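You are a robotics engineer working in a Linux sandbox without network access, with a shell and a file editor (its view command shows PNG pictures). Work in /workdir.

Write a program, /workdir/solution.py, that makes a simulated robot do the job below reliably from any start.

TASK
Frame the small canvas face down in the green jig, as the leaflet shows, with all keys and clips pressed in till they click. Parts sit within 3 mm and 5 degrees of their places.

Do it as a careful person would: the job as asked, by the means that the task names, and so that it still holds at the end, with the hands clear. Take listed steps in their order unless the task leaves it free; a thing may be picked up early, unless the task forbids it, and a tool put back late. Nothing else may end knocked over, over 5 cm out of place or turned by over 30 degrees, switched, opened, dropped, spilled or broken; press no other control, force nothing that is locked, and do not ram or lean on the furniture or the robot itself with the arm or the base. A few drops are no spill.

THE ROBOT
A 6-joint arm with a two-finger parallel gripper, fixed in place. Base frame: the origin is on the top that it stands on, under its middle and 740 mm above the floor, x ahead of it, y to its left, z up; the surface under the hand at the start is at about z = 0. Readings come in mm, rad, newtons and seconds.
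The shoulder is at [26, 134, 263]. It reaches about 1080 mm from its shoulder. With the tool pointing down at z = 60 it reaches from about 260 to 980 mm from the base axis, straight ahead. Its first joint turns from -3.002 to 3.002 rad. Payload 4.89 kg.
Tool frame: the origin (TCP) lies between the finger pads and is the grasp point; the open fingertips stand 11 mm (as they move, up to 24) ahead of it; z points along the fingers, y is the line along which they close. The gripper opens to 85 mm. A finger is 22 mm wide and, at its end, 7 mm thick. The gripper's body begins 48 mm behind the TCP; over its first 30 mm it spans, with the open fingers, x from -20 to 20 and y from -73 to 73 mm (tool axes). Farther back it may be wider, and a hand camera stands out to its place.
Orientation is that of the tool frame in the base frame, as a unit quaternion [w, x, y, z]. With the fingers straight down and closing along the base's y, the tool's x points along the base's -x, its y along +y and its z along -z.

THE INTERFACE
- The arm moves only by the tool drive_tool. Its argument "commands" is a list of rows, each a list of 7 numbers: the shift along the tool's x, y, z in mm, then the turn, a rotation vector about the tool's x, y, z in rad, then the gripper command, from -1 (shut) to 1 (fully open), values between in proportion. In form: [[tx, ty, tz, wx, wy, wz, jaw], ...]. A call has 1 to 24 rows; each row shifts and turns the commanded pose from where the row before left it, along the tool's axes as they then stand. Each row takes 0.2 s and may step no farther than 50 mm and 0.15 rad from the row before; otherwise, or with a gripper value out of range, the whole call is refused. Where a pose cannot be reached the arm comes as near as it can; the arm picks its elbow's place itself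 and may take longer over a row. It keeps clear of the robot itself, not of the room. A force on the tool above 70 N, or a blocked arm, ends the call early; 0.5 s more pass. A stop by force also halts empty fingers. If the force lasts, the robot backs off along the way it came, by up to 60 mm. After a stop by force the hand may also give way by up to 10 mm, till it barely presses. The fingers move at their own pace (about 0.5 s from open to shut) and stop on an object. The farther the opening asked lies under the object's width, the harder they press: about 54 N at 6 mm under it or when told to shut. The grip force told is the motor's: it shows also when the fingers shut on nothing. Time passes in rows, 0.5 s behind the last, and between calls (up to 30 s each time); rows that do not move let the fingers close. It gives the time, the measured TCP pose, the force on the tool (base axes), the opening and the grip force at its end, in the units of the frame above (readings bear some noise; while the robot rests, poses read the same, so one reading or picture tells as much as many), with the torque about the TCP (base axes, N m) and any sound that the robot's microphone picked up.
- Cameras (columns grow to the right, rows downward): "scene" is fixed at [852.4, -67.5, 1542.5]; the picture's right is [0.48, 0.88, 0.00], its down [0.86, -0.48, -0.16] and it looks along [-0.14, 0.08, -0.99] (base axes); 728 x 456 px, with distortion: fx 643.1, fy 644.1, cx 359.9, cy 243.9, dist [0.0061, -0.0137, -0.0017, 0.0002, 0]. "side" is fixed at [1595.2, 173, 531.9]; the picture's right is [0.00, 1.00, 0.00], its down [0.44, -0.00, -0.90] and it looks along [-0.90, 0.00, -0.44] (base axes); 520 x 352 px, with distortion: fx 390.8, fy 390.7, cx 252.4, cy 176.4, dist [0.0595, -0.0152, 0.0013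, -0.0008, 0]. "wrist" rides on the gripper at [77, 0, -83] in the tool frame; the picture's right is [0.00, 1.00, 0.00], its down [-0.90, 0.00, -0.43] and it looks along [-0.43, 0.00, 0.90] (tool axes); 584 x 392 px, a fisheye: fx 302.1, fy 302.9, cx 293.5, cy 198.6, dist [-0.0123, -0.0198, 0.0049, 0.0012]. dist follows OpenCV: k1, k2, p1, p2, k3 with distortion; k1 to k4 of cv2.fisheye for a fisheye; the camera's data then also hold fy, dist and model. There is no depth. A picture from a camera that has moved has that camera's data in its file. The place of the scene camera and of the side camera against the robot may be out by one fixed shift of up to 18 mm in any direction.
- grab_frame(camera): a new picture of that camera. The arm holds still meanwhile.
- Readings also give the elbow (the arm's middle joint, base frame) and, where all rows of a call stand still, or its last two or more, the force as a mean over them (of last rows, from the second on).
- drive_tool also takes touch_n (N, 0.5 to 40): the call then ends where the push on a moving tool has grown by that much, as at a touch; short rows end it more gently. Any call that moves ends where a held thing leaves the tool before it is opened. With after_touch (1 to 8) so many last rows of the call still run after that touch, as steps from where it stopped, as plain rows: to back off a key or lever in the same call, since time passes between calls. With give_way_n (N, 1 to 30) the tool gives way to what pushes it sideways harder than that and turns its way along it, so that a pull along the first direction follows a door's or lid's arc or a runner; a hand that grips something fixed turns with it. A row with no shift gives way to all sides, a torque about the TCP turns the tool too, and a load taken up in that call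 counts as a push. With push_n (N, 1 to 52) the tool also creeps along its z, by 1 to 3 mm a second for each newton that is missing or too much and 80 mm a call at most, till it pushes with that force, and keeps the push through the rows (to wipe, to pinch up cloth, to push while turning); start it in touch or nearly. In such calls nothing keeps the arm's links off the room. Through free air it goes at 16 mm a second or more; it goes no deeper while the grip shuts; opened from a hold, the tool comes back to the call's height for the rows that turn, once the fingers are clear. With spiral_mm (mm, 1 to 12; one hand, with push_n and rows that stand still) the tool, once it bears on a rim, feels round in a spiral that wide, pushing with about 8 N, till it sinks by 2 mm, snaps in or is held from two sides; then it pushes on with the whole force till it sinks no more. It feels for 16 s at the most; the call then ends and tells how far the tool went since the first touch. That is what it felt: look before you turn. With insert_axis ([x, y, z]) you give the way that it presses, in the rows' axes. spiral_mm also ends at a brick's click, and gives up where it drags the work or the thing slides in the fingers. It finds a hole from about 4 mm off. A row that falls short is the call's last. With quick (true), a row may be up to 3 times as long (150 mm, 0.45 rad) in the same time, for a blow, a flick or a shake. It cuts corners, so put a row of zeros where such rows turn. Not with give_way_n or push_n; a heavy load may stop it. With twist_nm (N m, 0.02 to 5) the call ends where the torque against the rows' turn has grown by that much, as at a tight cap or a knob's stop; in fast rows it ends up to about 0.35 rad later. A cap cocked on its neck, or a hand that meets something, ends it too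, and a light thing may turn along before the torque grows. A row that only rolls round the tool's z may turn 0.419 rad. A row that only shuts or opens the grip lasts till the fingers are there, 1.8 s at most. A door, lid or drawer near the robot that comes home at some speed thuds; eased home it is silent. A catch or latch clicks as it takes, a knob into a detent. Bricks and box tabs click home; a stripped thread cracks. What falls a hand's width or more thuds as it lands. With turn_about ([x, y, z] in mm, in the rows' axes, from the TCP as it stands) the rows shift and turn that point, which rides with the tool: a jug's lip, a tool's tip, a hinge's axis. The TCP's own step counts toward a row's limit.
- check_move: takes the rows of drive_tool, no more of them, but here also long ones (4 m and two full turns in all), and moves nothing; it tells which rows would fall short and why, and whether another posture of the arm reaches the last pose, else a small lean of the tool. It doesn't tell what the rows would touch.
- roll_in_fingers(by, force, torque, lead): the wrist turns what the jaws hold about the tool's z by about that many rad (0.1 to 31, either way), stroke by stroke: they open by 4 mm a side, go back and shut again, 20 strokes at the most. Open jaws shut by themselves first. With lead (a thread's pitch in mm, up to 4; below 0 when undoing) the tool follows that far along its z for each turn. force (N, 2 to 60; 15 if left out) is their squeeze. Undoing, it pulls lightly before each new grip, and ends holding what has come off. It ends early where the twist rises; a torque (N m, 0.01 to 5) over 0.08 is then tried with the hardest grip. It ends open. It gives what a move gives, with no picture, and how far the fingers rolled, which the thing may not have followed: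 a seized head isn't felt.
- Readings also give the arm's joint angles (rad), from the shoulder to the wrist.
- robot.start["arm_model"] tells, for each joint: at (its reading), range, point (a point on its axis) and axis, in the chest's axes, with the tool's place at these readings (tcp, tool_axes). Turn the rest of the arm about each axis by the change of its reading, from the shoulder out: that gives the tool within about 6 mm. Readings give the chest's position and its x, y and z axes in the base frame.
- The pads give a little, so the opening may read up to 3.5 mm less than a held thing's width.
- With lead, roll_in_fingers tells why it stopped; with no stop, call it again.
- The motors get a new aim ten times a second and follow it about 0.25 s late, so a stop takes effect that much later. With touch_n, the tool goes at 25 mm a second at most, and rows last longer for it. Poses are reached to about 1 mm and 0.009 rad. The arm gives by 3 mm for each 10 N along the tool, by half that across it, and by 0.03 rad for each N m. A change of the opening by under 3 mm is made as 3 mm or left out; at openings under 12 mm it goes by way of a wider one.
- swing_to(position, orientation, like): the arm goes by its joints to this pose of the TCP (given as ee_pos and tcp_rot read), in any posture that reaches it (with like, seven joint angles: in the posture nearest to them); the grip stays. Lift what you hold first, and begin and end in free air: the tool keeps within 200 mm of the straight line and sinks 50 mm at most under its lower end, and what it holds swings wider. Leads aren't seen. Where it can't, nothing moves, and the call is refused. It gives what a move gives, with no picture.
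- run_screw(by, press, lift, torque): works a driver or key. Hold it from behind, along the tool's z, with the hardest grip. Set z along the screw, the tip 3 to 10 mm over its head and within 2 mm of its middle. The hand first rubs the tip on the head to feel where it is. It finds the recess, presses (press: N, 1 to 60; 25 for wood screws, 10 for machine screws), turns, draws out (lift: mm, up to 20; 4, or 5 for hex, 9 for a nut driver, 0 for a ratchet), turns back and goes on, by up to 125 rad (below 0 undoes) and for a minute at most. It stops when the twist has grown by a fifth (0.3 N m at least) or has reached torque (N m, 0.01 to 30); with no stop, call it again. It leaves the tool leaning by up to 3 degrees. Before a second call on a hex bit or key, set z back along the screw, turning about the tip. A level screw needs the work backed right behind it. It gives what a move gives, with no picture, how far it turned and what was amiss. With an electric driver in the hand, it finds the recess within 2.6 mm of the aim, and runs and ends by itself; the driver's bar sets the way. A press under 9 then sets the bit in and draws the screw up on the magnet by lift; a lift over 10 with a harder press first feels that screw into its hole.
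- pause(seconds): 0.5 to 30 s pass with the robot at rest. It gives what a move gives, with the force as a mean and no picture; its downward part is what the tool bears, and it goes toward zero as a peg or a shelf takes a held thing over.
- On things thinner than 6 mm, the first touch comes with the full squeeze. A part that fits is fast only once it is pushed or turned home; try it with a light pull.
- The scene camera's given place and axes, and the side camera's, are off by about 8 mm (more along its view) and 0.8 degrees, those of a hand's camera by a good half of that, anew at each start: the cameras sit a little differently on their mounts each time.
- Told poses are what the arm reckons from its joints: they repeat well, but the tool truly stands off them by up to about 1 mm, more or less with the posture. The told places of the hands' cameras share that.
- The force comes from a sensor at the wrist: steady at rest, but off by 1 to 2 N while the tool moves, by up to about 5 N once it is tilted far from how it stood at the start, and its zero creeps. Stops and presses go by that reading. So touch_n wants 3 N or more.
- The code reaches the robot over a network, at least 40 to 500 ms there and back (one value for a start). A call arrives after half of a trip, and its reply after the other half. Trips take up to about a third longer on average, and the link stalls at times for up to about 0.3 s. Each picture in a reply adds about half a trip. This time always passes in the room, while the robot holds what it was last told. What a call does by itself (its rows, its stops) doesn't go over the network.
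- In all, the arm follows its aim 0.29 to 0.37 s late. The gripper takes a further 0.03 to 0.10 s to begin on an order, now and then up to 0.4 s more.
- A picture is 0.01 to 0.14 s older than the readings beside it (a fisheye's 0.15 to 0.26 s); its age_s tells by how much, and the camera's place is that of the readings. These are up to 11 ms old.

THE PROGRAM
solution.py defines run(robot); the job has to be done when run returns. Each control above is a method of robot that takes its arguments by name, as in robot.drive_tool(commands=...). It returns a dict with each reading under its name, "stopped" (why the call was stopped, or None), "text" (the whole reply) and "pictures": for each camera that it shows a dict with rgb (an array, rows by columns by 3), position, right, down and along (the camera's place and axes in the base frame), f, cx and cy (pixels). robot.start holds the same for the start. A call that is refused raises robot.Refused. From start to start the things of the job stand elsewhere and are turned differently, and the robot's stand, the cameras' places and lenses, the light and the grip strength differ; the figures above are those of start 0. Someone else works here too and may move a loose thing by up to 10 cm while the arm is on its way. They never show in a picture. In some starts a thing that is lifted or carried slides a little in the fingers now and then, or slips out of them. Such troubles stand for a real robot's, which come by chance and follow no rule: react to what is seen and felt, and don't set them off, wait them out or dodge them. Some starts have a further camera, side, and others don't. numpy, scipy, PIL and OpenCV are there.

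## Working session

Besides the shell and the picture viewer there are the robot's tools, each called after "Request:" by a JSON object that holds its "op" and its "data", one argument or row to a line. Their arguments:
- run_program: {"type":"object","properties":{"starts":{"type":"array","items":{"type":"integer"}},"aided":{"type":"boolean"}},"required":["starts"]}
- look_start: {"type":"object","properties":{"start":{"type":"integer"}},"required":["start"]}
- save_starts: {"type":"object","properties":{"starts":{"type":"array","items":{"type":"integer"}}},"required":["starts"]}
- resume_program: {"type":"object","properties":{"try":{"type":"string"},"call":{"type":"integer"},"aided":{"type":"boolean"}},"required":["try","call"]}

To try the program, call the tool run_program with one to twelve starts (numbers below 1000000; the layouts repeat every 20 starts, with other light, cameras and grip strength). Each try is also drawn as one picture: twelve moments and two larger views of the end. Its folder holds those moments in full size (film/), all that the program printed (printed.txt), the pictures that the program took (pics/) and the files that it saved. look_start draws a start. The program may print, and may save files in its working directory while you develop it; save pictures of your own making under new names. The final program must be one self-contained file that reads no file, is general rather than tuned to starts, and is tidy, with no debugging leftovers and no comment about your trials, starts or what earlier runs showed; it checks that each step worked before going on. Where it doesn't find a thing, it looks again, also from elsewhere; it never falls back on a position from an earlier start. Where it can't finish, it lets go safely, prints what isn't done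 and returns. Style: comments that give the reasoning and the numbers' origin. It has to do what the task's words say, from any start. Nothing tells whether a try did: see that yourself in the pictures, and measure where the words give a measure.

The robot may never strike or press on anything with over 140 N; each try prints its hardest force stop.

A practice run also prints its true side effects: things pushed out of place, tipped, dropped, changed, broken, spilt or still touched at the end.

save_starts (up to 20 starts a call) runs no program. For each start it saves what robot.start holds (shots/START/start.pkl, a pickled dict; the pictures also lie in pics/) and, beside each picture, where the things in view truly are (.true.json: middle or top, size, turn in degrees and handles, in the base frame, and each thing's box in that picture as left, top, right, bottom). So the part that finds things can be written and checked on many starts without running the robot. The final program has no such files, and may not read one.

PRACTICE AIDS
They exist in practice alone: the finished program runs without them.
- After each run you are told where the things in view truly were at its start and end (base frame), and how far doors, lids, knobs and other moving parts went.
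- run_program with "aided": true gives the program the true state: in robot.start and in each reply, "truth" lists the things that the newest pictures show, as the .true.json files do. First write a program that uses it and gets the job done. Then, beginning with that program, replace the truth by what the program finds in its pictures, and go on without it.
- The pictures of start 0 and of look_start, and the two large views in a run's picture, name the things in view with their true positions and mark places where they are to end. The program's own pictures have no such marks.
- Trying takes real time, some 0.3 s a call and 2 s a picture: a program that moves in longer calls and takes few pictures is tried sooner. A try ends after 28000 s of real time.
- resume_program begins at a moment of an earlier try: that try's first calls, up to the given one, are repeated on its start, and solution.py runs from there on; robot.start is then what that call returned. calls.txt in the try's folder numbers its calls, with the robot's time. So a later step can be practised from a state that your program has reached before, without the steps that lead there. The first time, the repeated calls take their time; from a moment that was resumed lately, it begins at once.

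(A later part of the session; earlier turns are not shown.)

```bash
cd /workdir; cat src/p6*; cat src/p7*
```

```text
# ----------------------------------------------------------------------------------------
# The workplace: what stands where, looking about and getting about
# ----------------------------------------------------------------------------------------

SIGHT = np.array([-math.sin(rad(18)), 0, math.cos(rad(18))])  # middle of the view past the fingers
COUNT = {LONG: 2, SHORT: 2, RACK: 1, PICTURE: 1, KEYS: 4, CLIPS: 4}


def leaflet_boxes(pose, doubt):
    """Board, foot and the struts behind the board, grown by the doubt in their place."""
    half = BOARD_WIDTH / 2
    return [Box(pose @ BOARD, (-half, 0, -3), (half, BOARD_LENGTH, 0), doubt),
            Box(pose, (-half - doubt, -doubt, 0), (half + doubt, FOOT_DEPTH + doubt, 3)),
            Box(pose, (-half + 60, 100, 0), (half - 60, 165, 170))]


def smallest_gap(boxes, centres, radii):
    """For each pose's balls, the smallest gap to the boxes; beyond 50 mm is of no interest."""
    gap = np.full(len(centres), 50.0)
    low, high = (centres - radii[:, None]).min(0), (centres + radii[:, None]).max(0)
    for box in boxes:
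        near = np.all((low < box.pose[:3, 3] + box.extent + 12) & (high > box.pose[:3, 3] - box.extent - 12), 1)
        if near.any():
            gap = np.minimum(gap, (box.gap(centres[:, near]) - radii[near]).min(1))
    return gap


class Workplace:
    def __init__(self, robot):
        self.robot, self.arm = robot, Arm(robot)
        self.mount, self.gain = np.eye(4), 1.0
        self.jig = self.leaflet = None
        self.doubt = 15.0  # in the leaflet's place, till the camera is calibrated
        self.things = []
        self.held = self.grasp = None  # the part in the hand, and the tool's pose in its axes

    # ---- room to move

    def fixtures(self):
        """The jig, the robot's base plate and the chest behind the bench (160 high)."""
        blocks = [Box(self.jig, *np.sort([low * corner, high * corner], 0)) for corner in lattice([-1, 1], [-1, 1], [1])
                  for low, high in ((np.array([105, 125, 0]), np.array([174, 144, BLOCK_TOP])),
                                    (np.array([155, 75, 0]), np.array([174, 144, BLOCK_TOP])))]
        return blocks + [Box(self.jig, (-180, -150, 0), (180, 150, PLATE_TOP)), BASE_PLATE,
                         Box(self.jig, (-410, 472, 0), (410, 1100, 165))]

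    def boxes(self, *skip, leaflet=True):
        boxes = self.fixtures() + (leaflet_boxes(self.leaflet, self.doubt) if leaflet else [])
        return boxes + [box for thing in self.things if thing not in (*skip, self.held) for box in thing.boxes()]

    def swing_range(self, boxes):
        """How far the first joint can turn either way before the shoulder, which sticks out
        at the height of the leaflet's top, would meet something."""
        now = posture(self.arm.aim[None])[0][0, 0]
        swings = now + 0.01 * np.arange(-300, 301)
        shoulder = SHOULDER + SHOULDER_OFFSET * np.c_[-np.sin(swings), np.cos(swings), 0 * swings]
        gap = np.min([box.gap(shoulder) for box in boxes if box.pose[2, 3] + box.extent[2] > 160], 0)
        blocked = swings[gap < min(SHOULDER_RADIUS + LINK_MARGIN, gap[300] - 0.5)]
        return blocked[blocked < now].max(initial=-3), blocked[blocked > now].min(initial=3)

    def room(self, poses, opening, boxes, spare=0.0, load=np.zeros((0, 3))):
        """The smallest gap between the robot and anything else at each pose; -99 out of range.
        The hand, and the points of a load (tool frame), are taken `spare` mm larger."""
        poses = np.asarray(poses)
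        joints, links, sizes = posture(poses)
        least, most = self.swing_range(boxes)
        valid = np.flatnonzero(in_range(joints) & (joints[:, 0] > least) & (joints[:, 0] < most))
        gap = np.full(len(poses), -99.0)
        if len(valid):
            hand = np.vstack([hand_balls(opening), at_height(load, 0)])
            points = hand[:, :3] @ poses[valid, :3, :3].transpose(0, 2, 1) + poses[valid, None, :3, 3]
            centres, radii = np.concatenate([links[valid], points], 1), np.r_[sizes + LINK_MARGIN, hand[:, 3] + spare]
            height = (centres[..., 2] - radii).min(1)
            gap[valid] = np.minimum(smallest_gap(boxes, centres, radii), np.where(height < 0, height, np.inf))
            own = np.flatnonzero(hand[:, 3])
            balls = np.concatenate([links[valid, -WRIST_BALLS:], points[:, own]], 1)
            gap[valid[~clear_of_itself(links[valid], balls, np.r_[sizes[-WRIST_BALLS:], hand[own, 3]])]] = -99.0
        return gap

    def ground_at(self, point):
        """Height of what a small part would lie on there."""
        boxes = self.fixtures()[:-2] + [box for thing in self.things if not thing.kind.small and thing is not self.held
                                        for box in thing.boxes()]
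        heights = np.arange(0.0, 60.0, 0.5)
        column = np.c_[np.tile(point[:2], (len(heights), 1)), heights]
        return heights[np.min([box.gap(column) for box in boxes], 0) <= 0.01].max(initial=0.0)

    def routes(self, start, goal, hanging, room):
        """Lists of stops between two poses, the low and direct ones first: a part that slips
        should not fall far. `hanging` are the points of hand and load, in the tool frame."""
        def lifted(pose, height):
            return raised(pose, max(0.0, height - apply(pose, hanging)[:, 2].min()))

        def bearing(point):
            return math.atan2(*(point - SHOULDER)[1::-1])

        @lru_cache(None)
        def over(end, height):
            """The stop over an end; where straight up is tight, the hand backs out along its
            fingers. If the end itself is tight, the way out may be as tight."""
            pose = (start, goal)[end]
            least = min(room([pose], 0), 0) - 0.5
            stops = (lifted(pose @ shift(z=-back), height) for back in (0, 40, 80))
            tight = None
            for stop in (stop for stop in stops if room(line(pose, stop, 15.0), 0) >= least):
                if room([stop], 5) >= 0:
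                    return stop
                tight = stop if tight is None else tight
            return tight

        low = 32.0 if self.held else 56.0  # over mouldings on the bench; over clips on the frame
        middle = tool_poses(posture(np.array([start, goal]))[0].mean(0)[None])[0]
        detours = [apply(self.jig, spot) for spot in ((0, 0, 0), (260, 40, 0), (0, -130, 0), (-230, -110, 0), (380, 200, 0))]
        for heights, vias in (((low, 45, 56, 90), [None]), ((45, 70), detours), ((170, 310), [None] + detours)):
            for height in sorted({max(h, low) for h in heights}):
                for first, last in dict.fromkeys([(height, height), (low, height), (height, low)]):
                    up, top = over(0, first), over(1, last)
                    for via in vias if up is not None and top is not None else ():
                        if via is None:
                            yield [up, top]
                            continue
                        for like in (middle, start, goal):
                            attitude = turn(z=bearing(via) - bearing(like[:3, 3])) @ like
                            yield [up, lifted(moved(attitude, via + UP * min(up[2, 3], top[2, 3])), height), top]

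    def travel(self, goal):
        """Goes to a pose in free air by a way on which nothing is touched."""
        arm = self.arm
        arm.rezero()
        opening, boxes = max(arm.width, 0.0), self.boxes()
        load = self.held.points(inv(self.grasp)) if self.held else np.zeros((0, 3))
        hanging = np.vstack([finger_points(opening), load])
        step, angle = (30.0, 0.1) if self.held else (45.0, 0.13)

        def room(poses, spare):
            return self.room(poses, opening, boxes, spare, load).min()

        refusals = 0
        for stops in self.routes(arm.aim, goal, hanging, room):
            if not np.isfinite(posture(np.array(stops))[0]).all():
                continue
            # The arm lags 0.3 s and cuts corners, so it halts for a row at each.
            across = [pose for a, b in zip(stops, stops[1:]) for pose in (*glide(a, b, hanging, step, angle), b)]
            if room(across, 5) < min(0.0, room(stops[:1], 5) - 0.5, max(room(stops[-1:], 5) - 0.5, -4)):
                continue
            path = [*line(arm.aim, stops[0], 20.0), stops[0]] * int(distance(arm.aim, stops[0]) > 0.5) + across
            path += [stops[-1], *line(stops[-1], goal, 15.0)] * int(distance(stops[-1], goal) > 0.5)
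            if arm.can_follow(path):
                arm.follow(path)
                return
            refusals += 1
            if refusals > 5:
                break
        raise Failed("no clear way")

    # ---- looking

    def snap(self):
        """A picture from the hand. It is up to 0.26 s old, so the arm rests first."""
        self.arm.rest(1)
        view = View(self.robot.grab_frame(camera="wrist")["pictures"]["wrist"], self.mount, self.gain)
        view.hide_hand(self.arm.pose, self.arm.width)
        return view

    def look(self, point, span, yaw=None, slant=0.0, toward=np.zeros(3)):
        """Looks at a point from `span` mm, as nearly from above (or at that slant, toward that
        side) as the room allows, else from farther off. A yaw says which way is up in the picture."""
        poses, costs = [], []
        for heading, lean in lattice(np.radians(range(0, 360, 15)), np.radians([-68, -55, -42, -30, -18, -5, 8, 22])):
            pose = hand_pose((0, 0, 0), heading, lean)
            wanted = norm(turn_between(self.arm.aim, pose)) * 0.1 if yaw is None else 1 - math.cos(heading - yaw)
            for far in (1.0, 1.35, 1.8):
                poses.append(moved(pose, point - pose[:3, :3] @ (HAND_CAMERA + far * span * SIGHT)))
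                costs.append(abs(abs(lean + rad(18)) - slant) + wanted - toward @ pose[:3, :3] @ SIGHT + 1.2 * (far - 1))
        costs = np.where(self.room(poses, self.arm.opening, self.boxes(), 6) > 0, costs, np.inf)
        for _ in range(4):
            if not np.isfinite(costs.min()):
                break
            pose = poses[costs.argmin()]
            try:
                self.travel(pose)
                return self.snap()
            except Failed:
                if self.arm.stopped:
                    raise
                costs[[distance(pose, other) < 0.4 * span for other in poses]] = np.inf
        raise Failed("no place to look from")

    def screen(self, view):
        """Takes the leaflet out of a picture: it is as white as a key, and has clips printed on it."""
        for box in leaflet_boxes(self.leaflet, 1.5)[:2]:
            view.hide_sheet(box)
        return view

    def loose(self, kind):
        return [thing for thing in self.things if thing.kind is kind and not thing.placed and thing is not self.held]

    def update(self, view, kinds=COUNT, focus=None):
        """Brings the list of loose things up to date with what a picture shows well."""
        def well_seen(thing):
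            points = np.vstack([thing.points(), thing.point + lattice([-20, 20], [-20, 20], [0])])
            return (view.shows(view.project(points)).mean() > 0.95 and not hidden(thing.point)
                    and norm((thing.point - view.pose[:3, 3])[:2]) < 0.6 * view.pose[2, 3])

        def hidden(point):
            ray = np.linspace(point, view.pose[:3, 3], 60)
            return min(box.gap(ray).min() for box in leaflet_boxes(self.leaflet, 4) + [BASE_PLATE]) < 4

        def ruled_out(kind, point):
            sight = (point - view.pose[:3, 3]) / norm(point - view.pose[:3, 3])
            return any(norm(np.cross(thing.point - point, sight)) < 17
                       for thing in self.things if thing.placed and thing.kind is kind)

        def merge(found, sorts):
            for new in found:
                new.sure = well_seen(new)
            for old in sorted((thing for kind in sorts for thing in self.loose(kind)), key=lambda t: t is not focus):
                same = [new for new in found if new.kind is old.kind and norm(new.point - old.point) < old.kind.apart]
                if same:
                    new = same[0]
                    found.remove(new)
                    if new.sure or old is focus or new.match > old.match and not old.sure:
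                        old.pose, old.match, old.sure, old.view = new.pose, new.match, new.sure, view
                elif well_seen(old):
                    self.things.remove(old)
            self.things += found
            for kind in sorts:  # with all of a kind accounted for, poor matches are something else
                if sum(t.kind is kind and (t.placed or t.sure and t.match > 0.88) for t in self.things) >= COUNT[kind]:
                    self.things = [t for t in self.things if t not in self.loose(kind) or t.match > 0.88 or t is focus]

        self.screen(view)
        large = [kind for kind in kinds if not kind.small]
        if large:
            taken = self.fixtures()[:8] + [box for thing in self.things if thing.placed for box in thing.boxes()]
            merge(find_large(view, self.jig, large, taken), large)
        for kind in kinds:
            if kind.small:
                merge(find_small(view, self.jig, kind, self.ground_at, ruled_out), [kind])

    def survey(self, spots, span=340, **how):
        self.arm.grip(85)
        for x, y in spots:
            try:
                self.update(self.look(apply(self.jig, (x, y, 0)), span, **how))
            except Failed as trouble:
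                print("could not look at a part of the bench:", trouble)
                self.back_off()

    def back_off(self):
        """After a stop: straight up a little, so that the next way starts in free air."""
        if self.arm.stopped:
            self.arm.nudge(25 * UP, 10)

    # ---- first bearings

    def look_round(self, swing):
        """Three pictures all round from 420 mm up, well above the leaflet. Only the hand rolls:
        a swing of the arm could push the leaflet over with the shoulder."""
        arm = self.arm

        def lookout(angle, roll):
            return shift(*SHOULDER[:2]) @ turn(z=angle) @ hand_pose((520, SIDE_OFFSET, 420), roll)

        now = posture(arm.pose[None])[0][0]
        arm.move(raised(arm.aim, max(0.0, 340 - arm.aim[2, 3])))
        arm.move(lookout(now[0], -now[5]))
        rolls = np.array([-2.1, 0, 2.1]) * (1 if now[5] > 0 else -1)
        count = 1 + math.ceil(max(abs(swing - now[0]) / 0.08, abs(rolls[0] + now[5]) / 0.1))
        arm.follow([lookout(*x) for x in np.linspace((now[0], -now[5]), (swing, rolls[0]), count)])
        views = []
        for roll in rolls:
            arm.move(lookout(swing, roll))
            views.append(self.snap())
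        return views

    def get_bearings(self):
        """Finds the jig and the leaflet, and scales brightness by the bench's grey."""
        self.arm.grip(85)
        swing = posture(self.arm.pose[None])[0][0, 0]
        for _ in range(4):
            views = self.look_round(swing)
            self.jig = find_jig(views)
            if self.jig is not None:
                # From a little left of the jig the leaflet's face is seen, not its back.
                beside = math.atan2(*(self.jig[:3, 3] - SHOULDER)[1::-1]) + 0.15
                if swing <= beside + 0.1:
                    break
                swing = beside
            else:
                swing += math.copysign(0.4, 0.5 - swing)  # on toward the middle of the bench
        if self.jig is None:
            raise Failed("the jig was not found")
        around = ground_grid(self.jig, (700, 430), 6.0)
        greys = [grey[shown] for grey, shown in (view.from_above(view.channel((0, 1, 0)), around) for view in views)]
        self.gain = BENCH_GREY / np.percentile(np.concatenate(greys), 20)
        for view in views:
            view.rgb *= self.gain
        self.leaflet, _ = find_leaflet(views, self.jig)
        if apply(inv(self.jig), self.leaflet[:3, 3])[1] < 0:
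            self.jig = self.jig @ turn(z=math.pi)
        return views

    def calibrate(self, views):
        """The hand camera sits about 5 mm and half a degree off its told place. The jig's
        blocks, seen from all round, near and far, show by how much. Looks that are barred by
        the doubt in the leaflet's place are made up for once that is known better."""
        plan = [((0, 0), 300, 0, 0), ((140, 110), 150, 0.8, 0.4), ((0, 0), 270, 1.6, 0.3), ((140, -110), 150, -0.6, 0.0),
                ((0, 0), 270, -1.6, 0.3), ((140, -110), 150, -2.6, 0.4), ((0, 0), 300, -3.1, 0)]
        high, views = views, list(views)
        for _ in range(2):
            barred = []
            for (x, y), span, yaw, slant in plan:
                try:
                    views.append(self.look(apply(self.jig, (x, y, BLOCK_TOP)), span, yaw_of(self.jig) + yaw, slant))
                except Failed:
                    self.back_off()
                    barred.append(((x, y), span, yaw, slant))
            self.jig, share, change = fit_outline(JIG, self.jig, views, (8, 8, 0.7, 0, 0, 0.03),
                                                  (10, 8, 5, 3, 2, 1.5, 1.5), (5, 5, 5, 0.01, 0.01, 0.01))
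            self.mount = self.mount @ change
            self.jig[2, 3] = 0.0
            for view in views:
                view.pose = view.told @ self.mount
            self.leaflet, _ = find_leaflet(high, self.jig, self.leaflet)
            self.doubt, plan = 4.0, barred
        if share < 0.6:
            raise Failed("the camera could not be calibrated on the jig")
        return views


# ----------------------------------------------------------------------------------------
# Ways to take hold of the parts
# ----------------------------------------------------------------------------------------

# A pair of faces for the jaws, in the part's axes: the line along which they close, groups
# of points that the pads should cover, the part's width there (0 if it is not known), the
# opening to come in with, planes (normal, offset) that the fingers must stay beyond, and
# how good a hold it is.
Faces = namedtuple("Faces", "axis contacts width opening planes worth")
Grasp = namedtuple("Grasp", "tool opening width worth")  # the tool's pose is in the part's axes
LEANS = np.radians([0, -15, 15, -30, 30, -45, 45, -58, 58])


def spread(middle, half, count=5):
    return middle + np.linspace(-half, half, count)


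def bar_faces(axis, middle, width, openings, floors, top, worth):
    """Both sides of a bar round a point; the fingertips stay above a floor."""
    contacts = middle + lattice(spread(0, 9), spread((top + floors[0]) / 2, (top - floors[0]) / 2 - 1)) @ [np.cross(axis, Z), Z]
    return [Faces(axis, [contacts], width, opening, [(Z, floor)], worth - 0.02 * (openings[0] - opening))
            for opening in openings for floor in floors]


# Mouldings are taken above the lip and near the middle, so that they hang level. Where they
# lie close together only the 7 mm thin ends of the fingers go between them.
MOULDING_FACES = [faces for x in (0, -25, 25, -55, 55) for faces in
                  bar_faces(Y, x * X, MOULDING_WIDTH, (46, 40), (10, 17.5), MOULDING_HEIGHT, 1 - abs(x) / 130)]
# The canvas lies face down, so the fingertips stay 6 mm above its cloth.
CROSSBAR_FACES = [faces for y in (0, -28, 28) for faces in
                  bar_faces(X, y * Y, CROSSBAR_WIDTH, (36,), (6,), CANVAS_HEIGHT, 1 - abs(y) / 100)]
STRETCHER_FACES = [faces for axis, x, y in [(X, -106, 0), (X, 106, 0)] + [(Y, *p) for p in lattice([-34, 34], [-76, 76])]
                   for faces in bar_faces(axis, x * X + y * Y, STRETCHER_WIDTH, (42,), (5.5,), CANVAS_HEIGHT, 0.8)]
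KEY_FACES = [Faces(X, [lattice([0], spread(0, 6), spread(0, 7, 8))], 20, 32, [], 1.6),
             Faces(Y, [lattice([x], [0], spread(0, 7, 8)) for x in (-9, 9)], 14.4, 27, [], 1.3),
             Faces(Z, [lattice(spread(0, 8), spread(0, 4), [0])], KEY_HEIGHT, 28, [], 1.0)]
ABOVE_TAB = (Z, TAB_THICKNESS + 1.2)
KNOB_FACES = [Faces(X, [lattice([0], spread(0, 3), spread(7.2, 4.2))], KNOB_WIDTH, 26, [ABOVE_TAB], 1.3),
              Faces(Y, [lattice(spread(0, 3), [0], spread(7.2, 4.2))], KNOB_WIDTH, 26, [], 1.2)]
TAB_FACES = [Faces(Z, [lattice(spread(19, 7), spread(0, 5), [0.8])], TAB_THICKNESS, 16, [(X, 9.0)], 1.0)]

# Any hold will do to set a part aside. To put it in, the fingers must also clear the frame.
ANY_FACES = {LONG: MOULDING_FACES, SHORT: MOULDING_FACES, PICTURE: CROSSBAR_FACES + STRETCHER_FACES,
             KEYS: KEY_FACES, CLIPS: KNOB_FACES + TAB_FACES}
FITTING_FACES = {LONG: (MOULDING_FACES, []), SHORT: (MOULDING_FACES, []), PICTURE: (CROSSBAR_FACES, []),
                 KEYS: (KEY_FACES[:2], [(Z, 0.5)]), CLIPS: (KNOB_FACES, [ABOVE_TAB])}
HANDY_WAYS_UP = {LONG: [Z], SHORT: [Z], PICTURE: [Z], KEYS: [Z, -Z], CLIPS: [Y, -Y]}


def rough_faces(part):
    """The jaws across a small part from any side. It turns as they shut, so such a hold only
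    serves to take it out of a corner."""
    if not part.kind.small:
        return []
    core = lattice(*[spread(0, 5, 3)] * 3) + (6.8 * Z if part.kind is CLIPS else 0)
    faces = []
    for yaw in np.radians(range(0, 180, 15)):
        axis = apply(turn(z=yaw), X) @ part.pose[:3, :3]
        low, high = np.percentile(part.kind.look.corners @ axis, [0, 100])
        contacts = core + np.outer((low + high) / 2 - core @ axis, axis)
        faces.append(Faces(axis, [contacts], 0, 4 * math.ceil((high - low + 7) / 4), [], 0.5))
    return faces


def ground_plane(kind, up, clearance):
    """The plane just above what a small part rests on, when `up` (its axes) is upward."""
    return up, (kind.look.corners @ up).min() + clearance


def pinches(faces, up, planes):
    """For each lean about the closing line: the fingers set so that the pads cover the most,
    and set a little to either side of that, in case something is in the way."""
    if abs(up @ faces.axis) > 0.62:
        return
    down = faces.axis * (up @ faces.axis) - up
    contacts = np.array(faces.contacts)
    middle = contacts.mean((0, 1))
    tips = lattice(np.arange(-14, 14.1, 1.0), np.arange(-8, 14, 0.25))
    fingers = finger_points(faces.opening) - finger_reach(faces.opening) * Z
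    for lean in LEANS:
        z = apply(turn(*lean * faces.axis), down / norm(down))
        axes = np.array([np.cross(faces.axis, z), faces.axis, z])
        points = middle + tips @ axes[::2]
        free = np.ones(len(tips), bool)
        for normal, offset in faces.planes + planes:
            free &= points @ normal + (fingers @ axes @ normal).min() >= offset
        across, ahead = np.moveaxis((contacts - middle) @ axes[::2].T - tips[free, None, None], -1, 0)
        cover = (np.minimum(11 - np.abs(across), -ahead) / 2).clip(0, 1).mean(-1).min(-1)
        hold = cover - 0.005 * np.abs(tips[free, 0]) + 0.003 * tips[free, 1]
        if hold.max(initial=0) < 0.2:
            continue
        aside = tips[free, 0] - tips[free, 0][hold.argmax()]
        for band in [aside == 0] + [aside > 4, aside < -4] * (faces.width <= 20):
            k = np.where(band, hold, 0).argmax()
            for side in (1, -1) if band[k] and hold[k] >= 0.2 else ():
                tool = shift(*points[free][k] - finger_reach(faces.width) * z)
                tool[:3, :3] = axes.T * [side, side, 1]
                yield Grasp(tool, faces.opening, faces.width, faces.worth * hold[k] - 0.2 * abs(lean))


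def grasps_of(part, faces, planes):
    up = part.pose[2, :3]
    # A small part that leans on something is also tried with the fingertips above that.
    clearances = [0.9, 6.0] if np.abs(up).max() < 0.98 else [0.9]
    grounds = [[ground_plane(part.kind, up, c)] for c in clearances] if part.kind.small else [[]]
    return [grasp for pair in faces for ground in grounds for grasp in pinches(pair, up, planes + ground)]
```

```bash
cd /workdir; cat src/p8*
```

```text
# ----------------------------------------------------------------------------------------
# Handling: taking, carrying and setting down parts, and making room for that
# ----------------------------------------------------------------------------------------

Plan = namedtuple("Plan", "part grasp goal worth")
LEAST_ROOM = 0.3  # the holds and the links' balls bring their own margins
# Places to look from, in the jig's axes; from 340 mm up each shows about 450 mm square.
RIGHT_SIDE = [(60, 190), (330, 330), (470, 130), (330, -60)]
LEFT_SIDE = [(-280, 20), (-460, -10), (-250, 260)]


class Handler(Workplace):
    def __init__(self, robot):
        super().__init__(robot)
        self.leaflet_home = None
        self.source = None  # how the held part lay before it was taken
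        self.held_width = None  # what the jaws read on it, where it lies square in them
        self.release = 85.0  # the opening that frees it
        self.trim = np.eye(4)  # what the commands must differ by to put it where it is meant

    # ---- planning

    def hold_room(self, poses, grasps, boxes):
        """The room for the arm with each hold (columns) on a part at each pose (rows), and above it."""
        tools = np.asarray(poses)[:, None] @ np.array([grasp.tool for grasp in grasps]).reshape(-1, 4, 4)
        openings, gap = np.array([grasp.opening for grasp in grasps]), np.zeros(tools.shape[:2])
        for opening in set(openings):
            these = tools[:, openings == opening].reshape(-1, 4, 4)
            gaps = np.minimum(self.room(these, opening, boxes), self.room(raised(these, 45), opening, boxes, 4))
            gap[:, openings == opening] = gaps.reshape(len(tools), -1)
        return gap

    def reachable(self, part, grasps, boxes):
        """The holds with room for the arm where the part lies, best first; room adds to their worth."""
        gaps = self.hold_room([part.pose], grasps, boxes)[0]
        grasps = [g._replace(worth=g.worth + 0.06 * min(gap, 5)) for g, gap in zip(grasps, gaps) if gap > LEAST_ROOM]
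        return sorted(grasps, key=lambda grasp: -grasp.worth)

    def can_take(self, part, boxes, rough=True):
        return any(self.reachable(part, grasps_of(part, faces, []), boxes)
                   for faces in [ANY_FACES[part.kind]] + [rough_faces(part)] * rough)

    def plan(self, part, grasps, goals, boxes):
        """The best of the reachable holds that also has room at one of the goals, which are
        listed in order of liking. Little rolling of the wrist is liked too, and a wrist that is
        not nearly straight, where it moves unsteadily. None if there is no such hold."""
        for first in range(0, len(grasps) if len(goals) else 0, 12):
            some = grasps[first:first + 12]
            room = self.hold_room(goals, some, boxes)
            if room.max() > LEAST_ROOM:
                tools = np.array([part.pose, *goals])[:, None] @ np.array([grasp.tool for grasp in some])
                side, roll = posture(tools.reshape(-1, 4, 4))[0].T[4:].reshape(2, *tools.shape[:2])
                worth = 0.02 * (np.minimum(room, 8) - 8 - np.abs(roll[1:] - roll[0])) + [grasp.worth for grasp in some]
                worth -= np.maximum(0.55 - np.sin(side[1:]), 0)
                worth = np.where(room > LEAST_ROOM, worth - np.linspace(0, 0.2, len(goals))[:, None], -np.inf)
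                row, column = np.unravel_index(worth.argmax(), worth.shape)
                return Plan(part, some[column], goals[row], worth.max())
        return None

    def free_spots(self, part, attitude, near, boxes):
        """Poses on the bare bench, nearest first, where the part can be taken from any side."""
        points = apply(self.jig, at_height(lattice(np.arange(-540, 541, 20), np.arange(-160, 421, 20)), 0))
        reach = norm((points - SHOULDER)[:, :2], axis=1)
        clear = np.min([box.gap(points + 8 * UP) for box in boxes], 0)
        spots, poses = [], []
        for point in sorted(points[(reach > 370) & (reach < 840) & (clear > 42)], key=lambda point: norm(point - near)):
            bearing = math.atan2(*(point - SHOULDER)[1::-1])
            if (any(norm(point - spot) < 55 for spot in spots) or
                    self.room([hand_pose(point + 30 * UP, bearing + yaw) for yaw in (-1.6, 0, 1.6)], 32, boxes).min() < 0):
                continue
            turned = [turn(z=rad(yaw)) @ attitude for yaw in (0, 30, -30, 60, -60, 90, -90, 135, -135, 180)]
            if part.kind.small:
                here = [part.kind.look.resting(pose, point) for pose in turned]
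            else:
                here = [pose for pose in (level(point, yaw_of(pose)) for pose in turned)
                        if np.all(np.abs(apply(inv(self.jig), part.points(pose))[:, :2] - BENCH_MIDDLE) < BENCH_HALF - 20)
                        and all(box.gap(part.points(pose)).min() > 20 for box in boxes)]
            spots += [point] * bool(here)
            poses += here
            if len(spots) >= 10:
                break
        return poses

    def plan_aside(self, part, boxes, avoid=(), pick=list):
        """A plan to lay a part on one of the free spots that `pick` leaves. A key is stood
        upright on the way and a clip laid on its side, where a hold allows that."""
        up = part.pose[2, :3]
        ways = [(new_up, ANY_FACES[part.kind]) for new_up in HANDY_WAYS_UP[part.kind] if new_up @ up > -0.5]
        ways.sort(key=lambda way: -way[0] @ up)
        ways += [(up, ANY_FACES[part.kind] + rough_faces(part))] * part.kind.small
        for new_up, faces in ways:
            planes = [ground_plane(part.kind, new_up, 0.9)] if part.kind.small else []
            grasps = self.reachable(part, grasps_of(part, faces, planes), boxes)
            spots = self.free_spots(part, righted(part.pose, new_up), part.point, boxes + list(avoid)) if grasps else []
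            plan = spots and self.plan(part, grasps, pick(spots), boxes)
            if plan:
                return plan
        return None

    # ---- finding a part again

    def inspect(self, part):
        """A fresh look from close by, for someone may have moved the part or its neighbours."""
        if not part.kind.small:
            self.arm.grip(85)
        view = self.look(part.point, 175 if part.kind.small else 320)
        self.update(view, [KEYS, CLIPS] if part.kind.small else COUNT, part)
        if part.view is not view:
            self.forget(part)
            self.search_near(part.point)
            raise Failed(f"a {part.kind.name} was not where it had been")
        if part.kind.small and (part.match < 0.9 or part.failures >= 1):
            self.size_up(part)

    def size_up(self, part):
        """A second look, from the side: it shows how a small part leans or hangs on something,
        and that a splash of paint is flat. After each failure another side is taken."""
        side = turn(z=2.4 * part.failures)[:3, :3] @ self.leaflet[:3, 1]
        view = self.screen(self.look(part.point, 150, slant=0.6, toward=0.4 * side))
        pose, match = fit_freely(part.kind.look, part.pose, [part.view, view])
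        if match < 0.78:
            part.failures += 1
            part.match = min(part.match, match)
            raise Failed(f"what seemed to be a {part.kind.name} does not look like one")
        part.pose, part.match = pose, match

    def forget(self, part):
        if part in self.things:
            self.things.remove(part)

    def search_near(self, point):
        self.arm.grip(85)
        self.update(self.look(point * [1, 1, 0], 340))

    def search(self, kind):
        """Looks over the bench till a part of this kind turns up: from above, then under the
        leaflet's edges, then from nearer and aslant."""
        sides = LEFT_SIDE + RIGHT_SIDE if kind in (LONG, SHORT) else RIGHT_SIDE + LEFT_SIDE
        looks = [(spot, {}) for spot in sides + [(0, 0)]]
        for edge, inward in (((220, 110, 0), -X), ((-220, 110, 0), X), ((0, -10, 0), Y), ((0, 210, 0), -Y)):
            looks.append((apply(inv(self.jig) @ self.leaflet, edge)[:2],
                          dict(span=240, slant=0.4, toward=self.leaflet[:3, :3] @ inward)))
        looks += [(spot, dict(span=260, slant=0.3)) for spot in lattice([0, 220, -220, 440, -440], [0, 190, -140, 360])]
        for spot, how in looks:
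            likely = [part for part in self.loose(kind) if part.match > 0.8]
            missing = COUNT[kind] - len(likely) - sum(thing.placed and thing.kind is kind for thing in self.things)
            untried = [part for part in self.loose(kind) if part.failures < 1]
            if untried or likely and missing <= 0:
                return
            self.survey([spot], **how)
        if not self.loose(kind):
            raise Failed(f"no {kind.name} is to be found")

    # ---- taking and setting down

    def take(self, part, grasp):
        """Looks once more from just above the part, then closes the jaws on it."""
        self.arm.grip(grasp.opening)
        hover = self.hover_height(part, grasp)
        self.travel(raised(part.pose @ grasp.tool, hover))
        view = self.screen(self.snap())
        if part.kind.small:
            pose, match = fit_solid(part.kind.look, part.pose, [view], (1.5, 1.5, 0, 0, 0, 0.1), 3)
            pose = fit_solid(part.kind.look, pose, [part.view, view], (1.5, 1.5, 0, 0, 0, 0.1))[0]
        else:
            pose, match, _ = fit_outline(part.kind.look, part.pose, [view], (1.5, 1.5, 0, 0, 0, 0.01), (3, 2, 1.5))
        if match < 0.4 or distance(pose, part.pose) > 5:
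            part.failures += 0.3
            raise Failed(f"a {part.kind.name} was not where it had been")
        part.pose = pose
        self.close_on(part, grasp)

    def hover_height(self, part, grasp):
        """How far over its hold the hand has the fingertips 12 mm above the part."""
        return part.points()[:, 2].max() + 12 - apply(part.pose @ grasp.tool, finger_points(grasp.opening))[:, 2].min()

    def close_on(self, part, grasp):
        arm, tool, hover = self.arm, part.pose @ grasp.tool, self.hover_height(part, grasp)
        arm.settle(raised(tool, hover), 0.5)
        above = arm.aim
        try:
            if arm.nudge((2.5 - hover) * UP, 3.0, touch_n=4) and arm.pose[2, 3] > tool[2, 3] + 3.5:
                raise Failed(f"the fingers met something beside a {part.kind.name}")
            arm.settle(tool, 0.4, 2.0)
            arm.grip(0)
            # The pads give, so the opening may read up to 3.5 mm short.
            if not max(grasp.width - 3.5, 0.4) < arm.width < (grasp.width + 1.5 if grasp.width else grasp.opening - 2):
                raise Failed(f"the jaws did not close on a {part.kind.name} as they should")
        except Failed:
            part.failures += 1
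            arm.grip(grasp.opening)
            arm.move(above, 10)
            raise
        # Closing has centred the part and squared it to the pads; the rest is as measured.
        off = inv(tool) @ arm.pose
        self.grasp = grasp.tool @ shift(off[0, 3], 0, off[2, 3]) @ turn(y=turn_between(np.eye(4), off)[1])
        self.held, self.source, self.release = part, part.pose, grasp.opening
        self.held_width = arm.width if grasp.width else None

    @property
    def held_pose(self):
        return self.arm.pose @ inv(self.grasp)

    def feel_hold(self):
        if self.arm.width < 0.8 or self.held_width and abs(self.arm.width - self.held_width) > 1.5:
            self.held_width = None
            raise Failed(f"a {self.held.kind.name} has slipped in the fingers")

    def bring(self, pose):
        """Carries the held part to about a pose in free air. A large part may have slid or turned
        in the plane of the pads, so it is looked at. Of a small one the camera sees too little
        to tell; there the feel of putting it in has to do."""
        self.travel(pose @ self.grasp)
        self.feel_hold()
        if not self.held.kind.small:
            closing = np.abs(self.grasp[:3, 1])
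            leeway = np.r_[np.interp(closing, [0, 1], [2.5, 0.2]), np.interp(closing, [0, 1], [0.003, 0.06])]
            pose, share, _ = fit_outline(self.held.kind.look, self.held_pose, [self.snap()], leeway, (6, 4, 2, 1.5))
            if share > 0.6:
                self.grasp = inv(pose) @ self.arm.pose

    def poise(self, pose):
        """Puts the held part exactly at a pose nearby."""
        self.arm.settle(pose @ self.grasp)
        self.trim = self.arm.aim @ inv(pose @ self.grasp)

    def guide(self, pose, step, **guard):
        """Moves the poised part on, `step` mm a row."""
        return self.arm.move(self.trim @ pose @ self.grasp, step, step / 100, **guard)

    def let_go(self):
        part, arm = self.held, self.arm
        part.pose = self.held_pose
        arm.grip(self.release)
        self.held = None
        arm.nudge(22 * UP, 8)

    def set_down(self, goal):
        self.bring(raised(goal, 14))
        self.poise(raised(goal, 14))
        self.guide(raised(goal, -1), 2.5, touch_n=4)
        self.let_go()

    def set_aside(self, part, avoid=()):
        self.inspect(part)
        plan = self.plan_aside(part, self.boxes(part), avoid)
        if not plan:
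            part.failures += 1
            raise Failed(f"a {part.kind.name} is in the way and out of reach")
        self.take(part, plan.grasp)
        self.set_down(plan.goal)

    def in_the_way(self, boxes):
        return [thing for thing in self.things if not thing.placed and thing.kind is not RACK
                and min(box.gap(thing.points()).min() for box in boxes) < 0]

    def recover(self, trouble):
        """After a failed step: the hand free, empty and in the air, and a lost part looked for."""
        arm, part = self.arm, self.held
        if not part:
            return self.back_off()
        part.pose = self.held_pose
        arm.nudge((15 + GIVE * max(arm.force[2], 0)) * UP, 5)
        if arm.width < 0.8 or "left the tool" in trouble:
            self.held = None
            self.forget(part)
            self.search_near(part.point)
        else:
            part.failures += 0.5
            self.put_back()

    def put_back(self):
        """Lays the held part on a free spot, the same side up as before, or where it was."""
        part = self.held
        goals = self.free_spots(part, righted(part.pose, self.source[2, :3]), part.point, self.boxes()) + [self.source]
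        room = self.room(np.array(goals) @ self.grasp, self.release, self.boxes(), -1)
        for goal in [goal for goal, gap in zip(goals, room) if gap > 0][:3] + [self.source]:
            try:
                return self.set_down(goal)
            except Failed:
                if self.arm.stopped:
                    raise
        raise Failed(f"there is no way to set the {part.kind.name} down")

    # ---- the leaflet

    def locate_leaflet(self):
        """Looks at the leaflet from in front."""
        self.arm.grip(85)
        for x, span in ((60, 330), (150, 300), (0, 380)):
            try:
                view = self.look(apply(self.leaflet @ BOARD, (x, 130, 0)), span, slant=0.7, toward=self.leaflet[:3, 1])
            except Failed:
                self.back_off()
                continue
            pose, share = find_leaflet([view], self.jig, self.leaflet)
            if share > 0.7:
                self.leaflet = pose
                return

    def leaflet_places(self):
        """Other places for the leaflet: square behind the jig, or turned as it is now."""
        now = inv(self.jig) @ self.leaflet
        places = [level((x, y, 0), yaw) for x, y, yaw in
                  lattice(np.arange(-80, 201, 15), np.arange(170, 276, 15), np.radians([-6, 0, 6]))]
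        places += [shift(x, y) @ now for x, y in lattice(np.arange(-90, 151, 15), np.arange(-60, 61, 15))]
        return self.jig @ np.array(places)

    def leaflet_ways(self, places):
        """Ways to the places, straight or round one corner: [(cost, stops)], shortest first."""
        now, ways = inv(self.jig) @ self.leaflet, []
        for place in inv(self.jig) @ places:
            cost = distance(now, place) + 150 * norm(turn_between(now, place))
            ways.append((cost, [place]))
            for corner in ((now[0, 3], place[1, 3], 0), (place[0, 3], now[1, 3], 0)):
                if min(norm(corner - now[:3, 3]), norm(corner - place[:3, 3])) > 20:
                    ways.append((cost + 30, [moved(place, corner), place]))
        return [(cost, [self.jig @ stop for stop in stops]) for cost, stops in sorted(ways, key=lambda way: way[0])]

    def leaflet_path(self, stops, step):
        return [pose for a, b in zip([self.leaflet] + stops, stops) for pose in line(a, b, step, step / 500)]

    def swept(self, stops):
        return [Box(pose, (-BOARD_WIDTH / 2, 0, 0), (BOARD_WIDTH / 2, FOOT_DEPTH, 30))
                for pose in [self.leaflet] + self.leaflet_path(stops, 20)]

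    def run_into(self, swept):
        """The loose parts that the leaflet would come too near to; it may move off from one."""
        gaps = [(thing, [box.gap(thing.points()).min() for box in swept])
                for thing in self.things if not thing.placed and norm(thing.point - swept[0].pose[:3, 3]) < 600]
        return [thing for thing, gap in gaps if min(gap) < min(6, gap[0] - 1)]

    def leaflet_grasp(self, stops):
        """A hold on the board's top edge that the arm can keep all the way, or None."""
        path = [self.leaflet] + self.leaflet_path(stops, 40)
        others = self.boxes(leaflet=False)
        tools = np.array([BOARD @ shift(x, BOARD_LENGTH - 24 + finger_reach(3), -1.5) @ turn(x=math.pi / 2) @ turn(z=flip)
                          for x in (80, 30, 130, -20, 180) for flip in (0, math.pi)])
        room = np.min([self.room(pose @ tools @ shift(z=-back), 40, others + leaflet_boxes(pose, 0))
                       for pose in path for back in (0, 50)], 0)
        return tools[(np.minimum(room, 10) - 0.3 * np.arange(len(tools))).argmax()] if room.max() > 1 else None

    def shift_leaflet(self, places, helps, part=None):
        """Slides the leaflet to the nearest of the places that `helps`, judged by the boxes of
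        all things with the leaflet there. The `part` that it is done for is not among these."""
        self.locate_leaflet()
        fixed = self.fixtures() + [box for thing in self.things if thing.kind is RACK for box in thing.boxes()]
        body = np.vstack([box.points(30) for box in leaflet_boxes(np.eye(4), 0)])

        def clearance(poses):
            points = np.vstack([apply(pose, body) for pose in poses])
            return np.array([box.gap(points).min() for box in fixed])

        least = np.minimum(np.minimum(clearance([self.leaflet]), clearance([self.leaflet_home])) - 1, 4)
        verdicts, best = {}, None
        for cost, stops in self.leaflet_ways(places):
            if best and cost > best[0]:
                break
            if not verdicts.get(stops[-1].tobytes(), True) or any(clearance(self.leaflet_path(stops, 30)) < least):
                continue
            moving = self.run_into(self.swept(stops))
            cost += sum(70 if thing.kind.small else 200 for thing in moving)
            if best and cost > best[0]:
                continue
            place = stops[-1].tobytes()
            if place not in verdicts:
                verdicts[place] = helps(self.boxes(part, *moving, leaflet=False) + leaflet_boxes(stops[-1], 8))
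            if verdicts[place] and self.leaflet_grasp(stops) is not None:
                best = cost, stops
        if not best:
            raise Failed("there is no better place for the leaflet")
        self.slide_leaflet(best[1])

    def slide_leaflet(self, stops):
        """The leaflet stays on the bench all the way, so it cannot be dropped."""
        arm = self.arm
        swept, after = self.swept(stops), leaflet_boxes(stops[-1], 8)
        # Parts that it would run into or hem in go first; one that cannot be taken is pushed along.
        hemmed = [thing for thing in self.in_the_way([Box(stops[-1], (-300, -80, 0), (300, 260, 50))]) if thing.kind.small
                  and not self.can_take(thing, self.boxes(thing, leaflet=False) + after, rough=False)]
        for thing in dict.fromkeys(self.run_into(swept) + hemmed):
            if thing.failures < 2 and thing.kind is not RACK and self.plan_aside(thing, self.boxes(thing), swept + after):
                self.set_aside(thing, swept + after)
        tool = self.leaflet_grasp(stops)
        if tool is None:
            raise Failed("the leaflet is out of reach")
        arm.grip(40)
        self.travel(self.leaflet @ tool @ shift(z=-50))
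        try:
            if arm.move(self.leaflet @ tool, 4, touch_n=4):
                raise Failed("the fingers met the leaflet")
            arm.grip(0)
            if not 1 < arm.width < 6:
                raise Failed("the jaws did not close on the leaflet")
            tool = inv(self.leaflet) @ arm.aim
            try:
                if arm.follow(np.array(self.leaflet_path(stops, 5)) @ tool, touch_n=12):
                    raise Failed("the leaflet met something")
            finally:
                foot = arm.pose @ inv(tool)
                self.leaflet = level(foot[:3, 3] * [1, 1, 0], yaw_of(foot))
        finally:
            arm.grip(40)
            arm.move(arm.aim @ shift(z=-50), 10)
        self.locate_leaflet()
```

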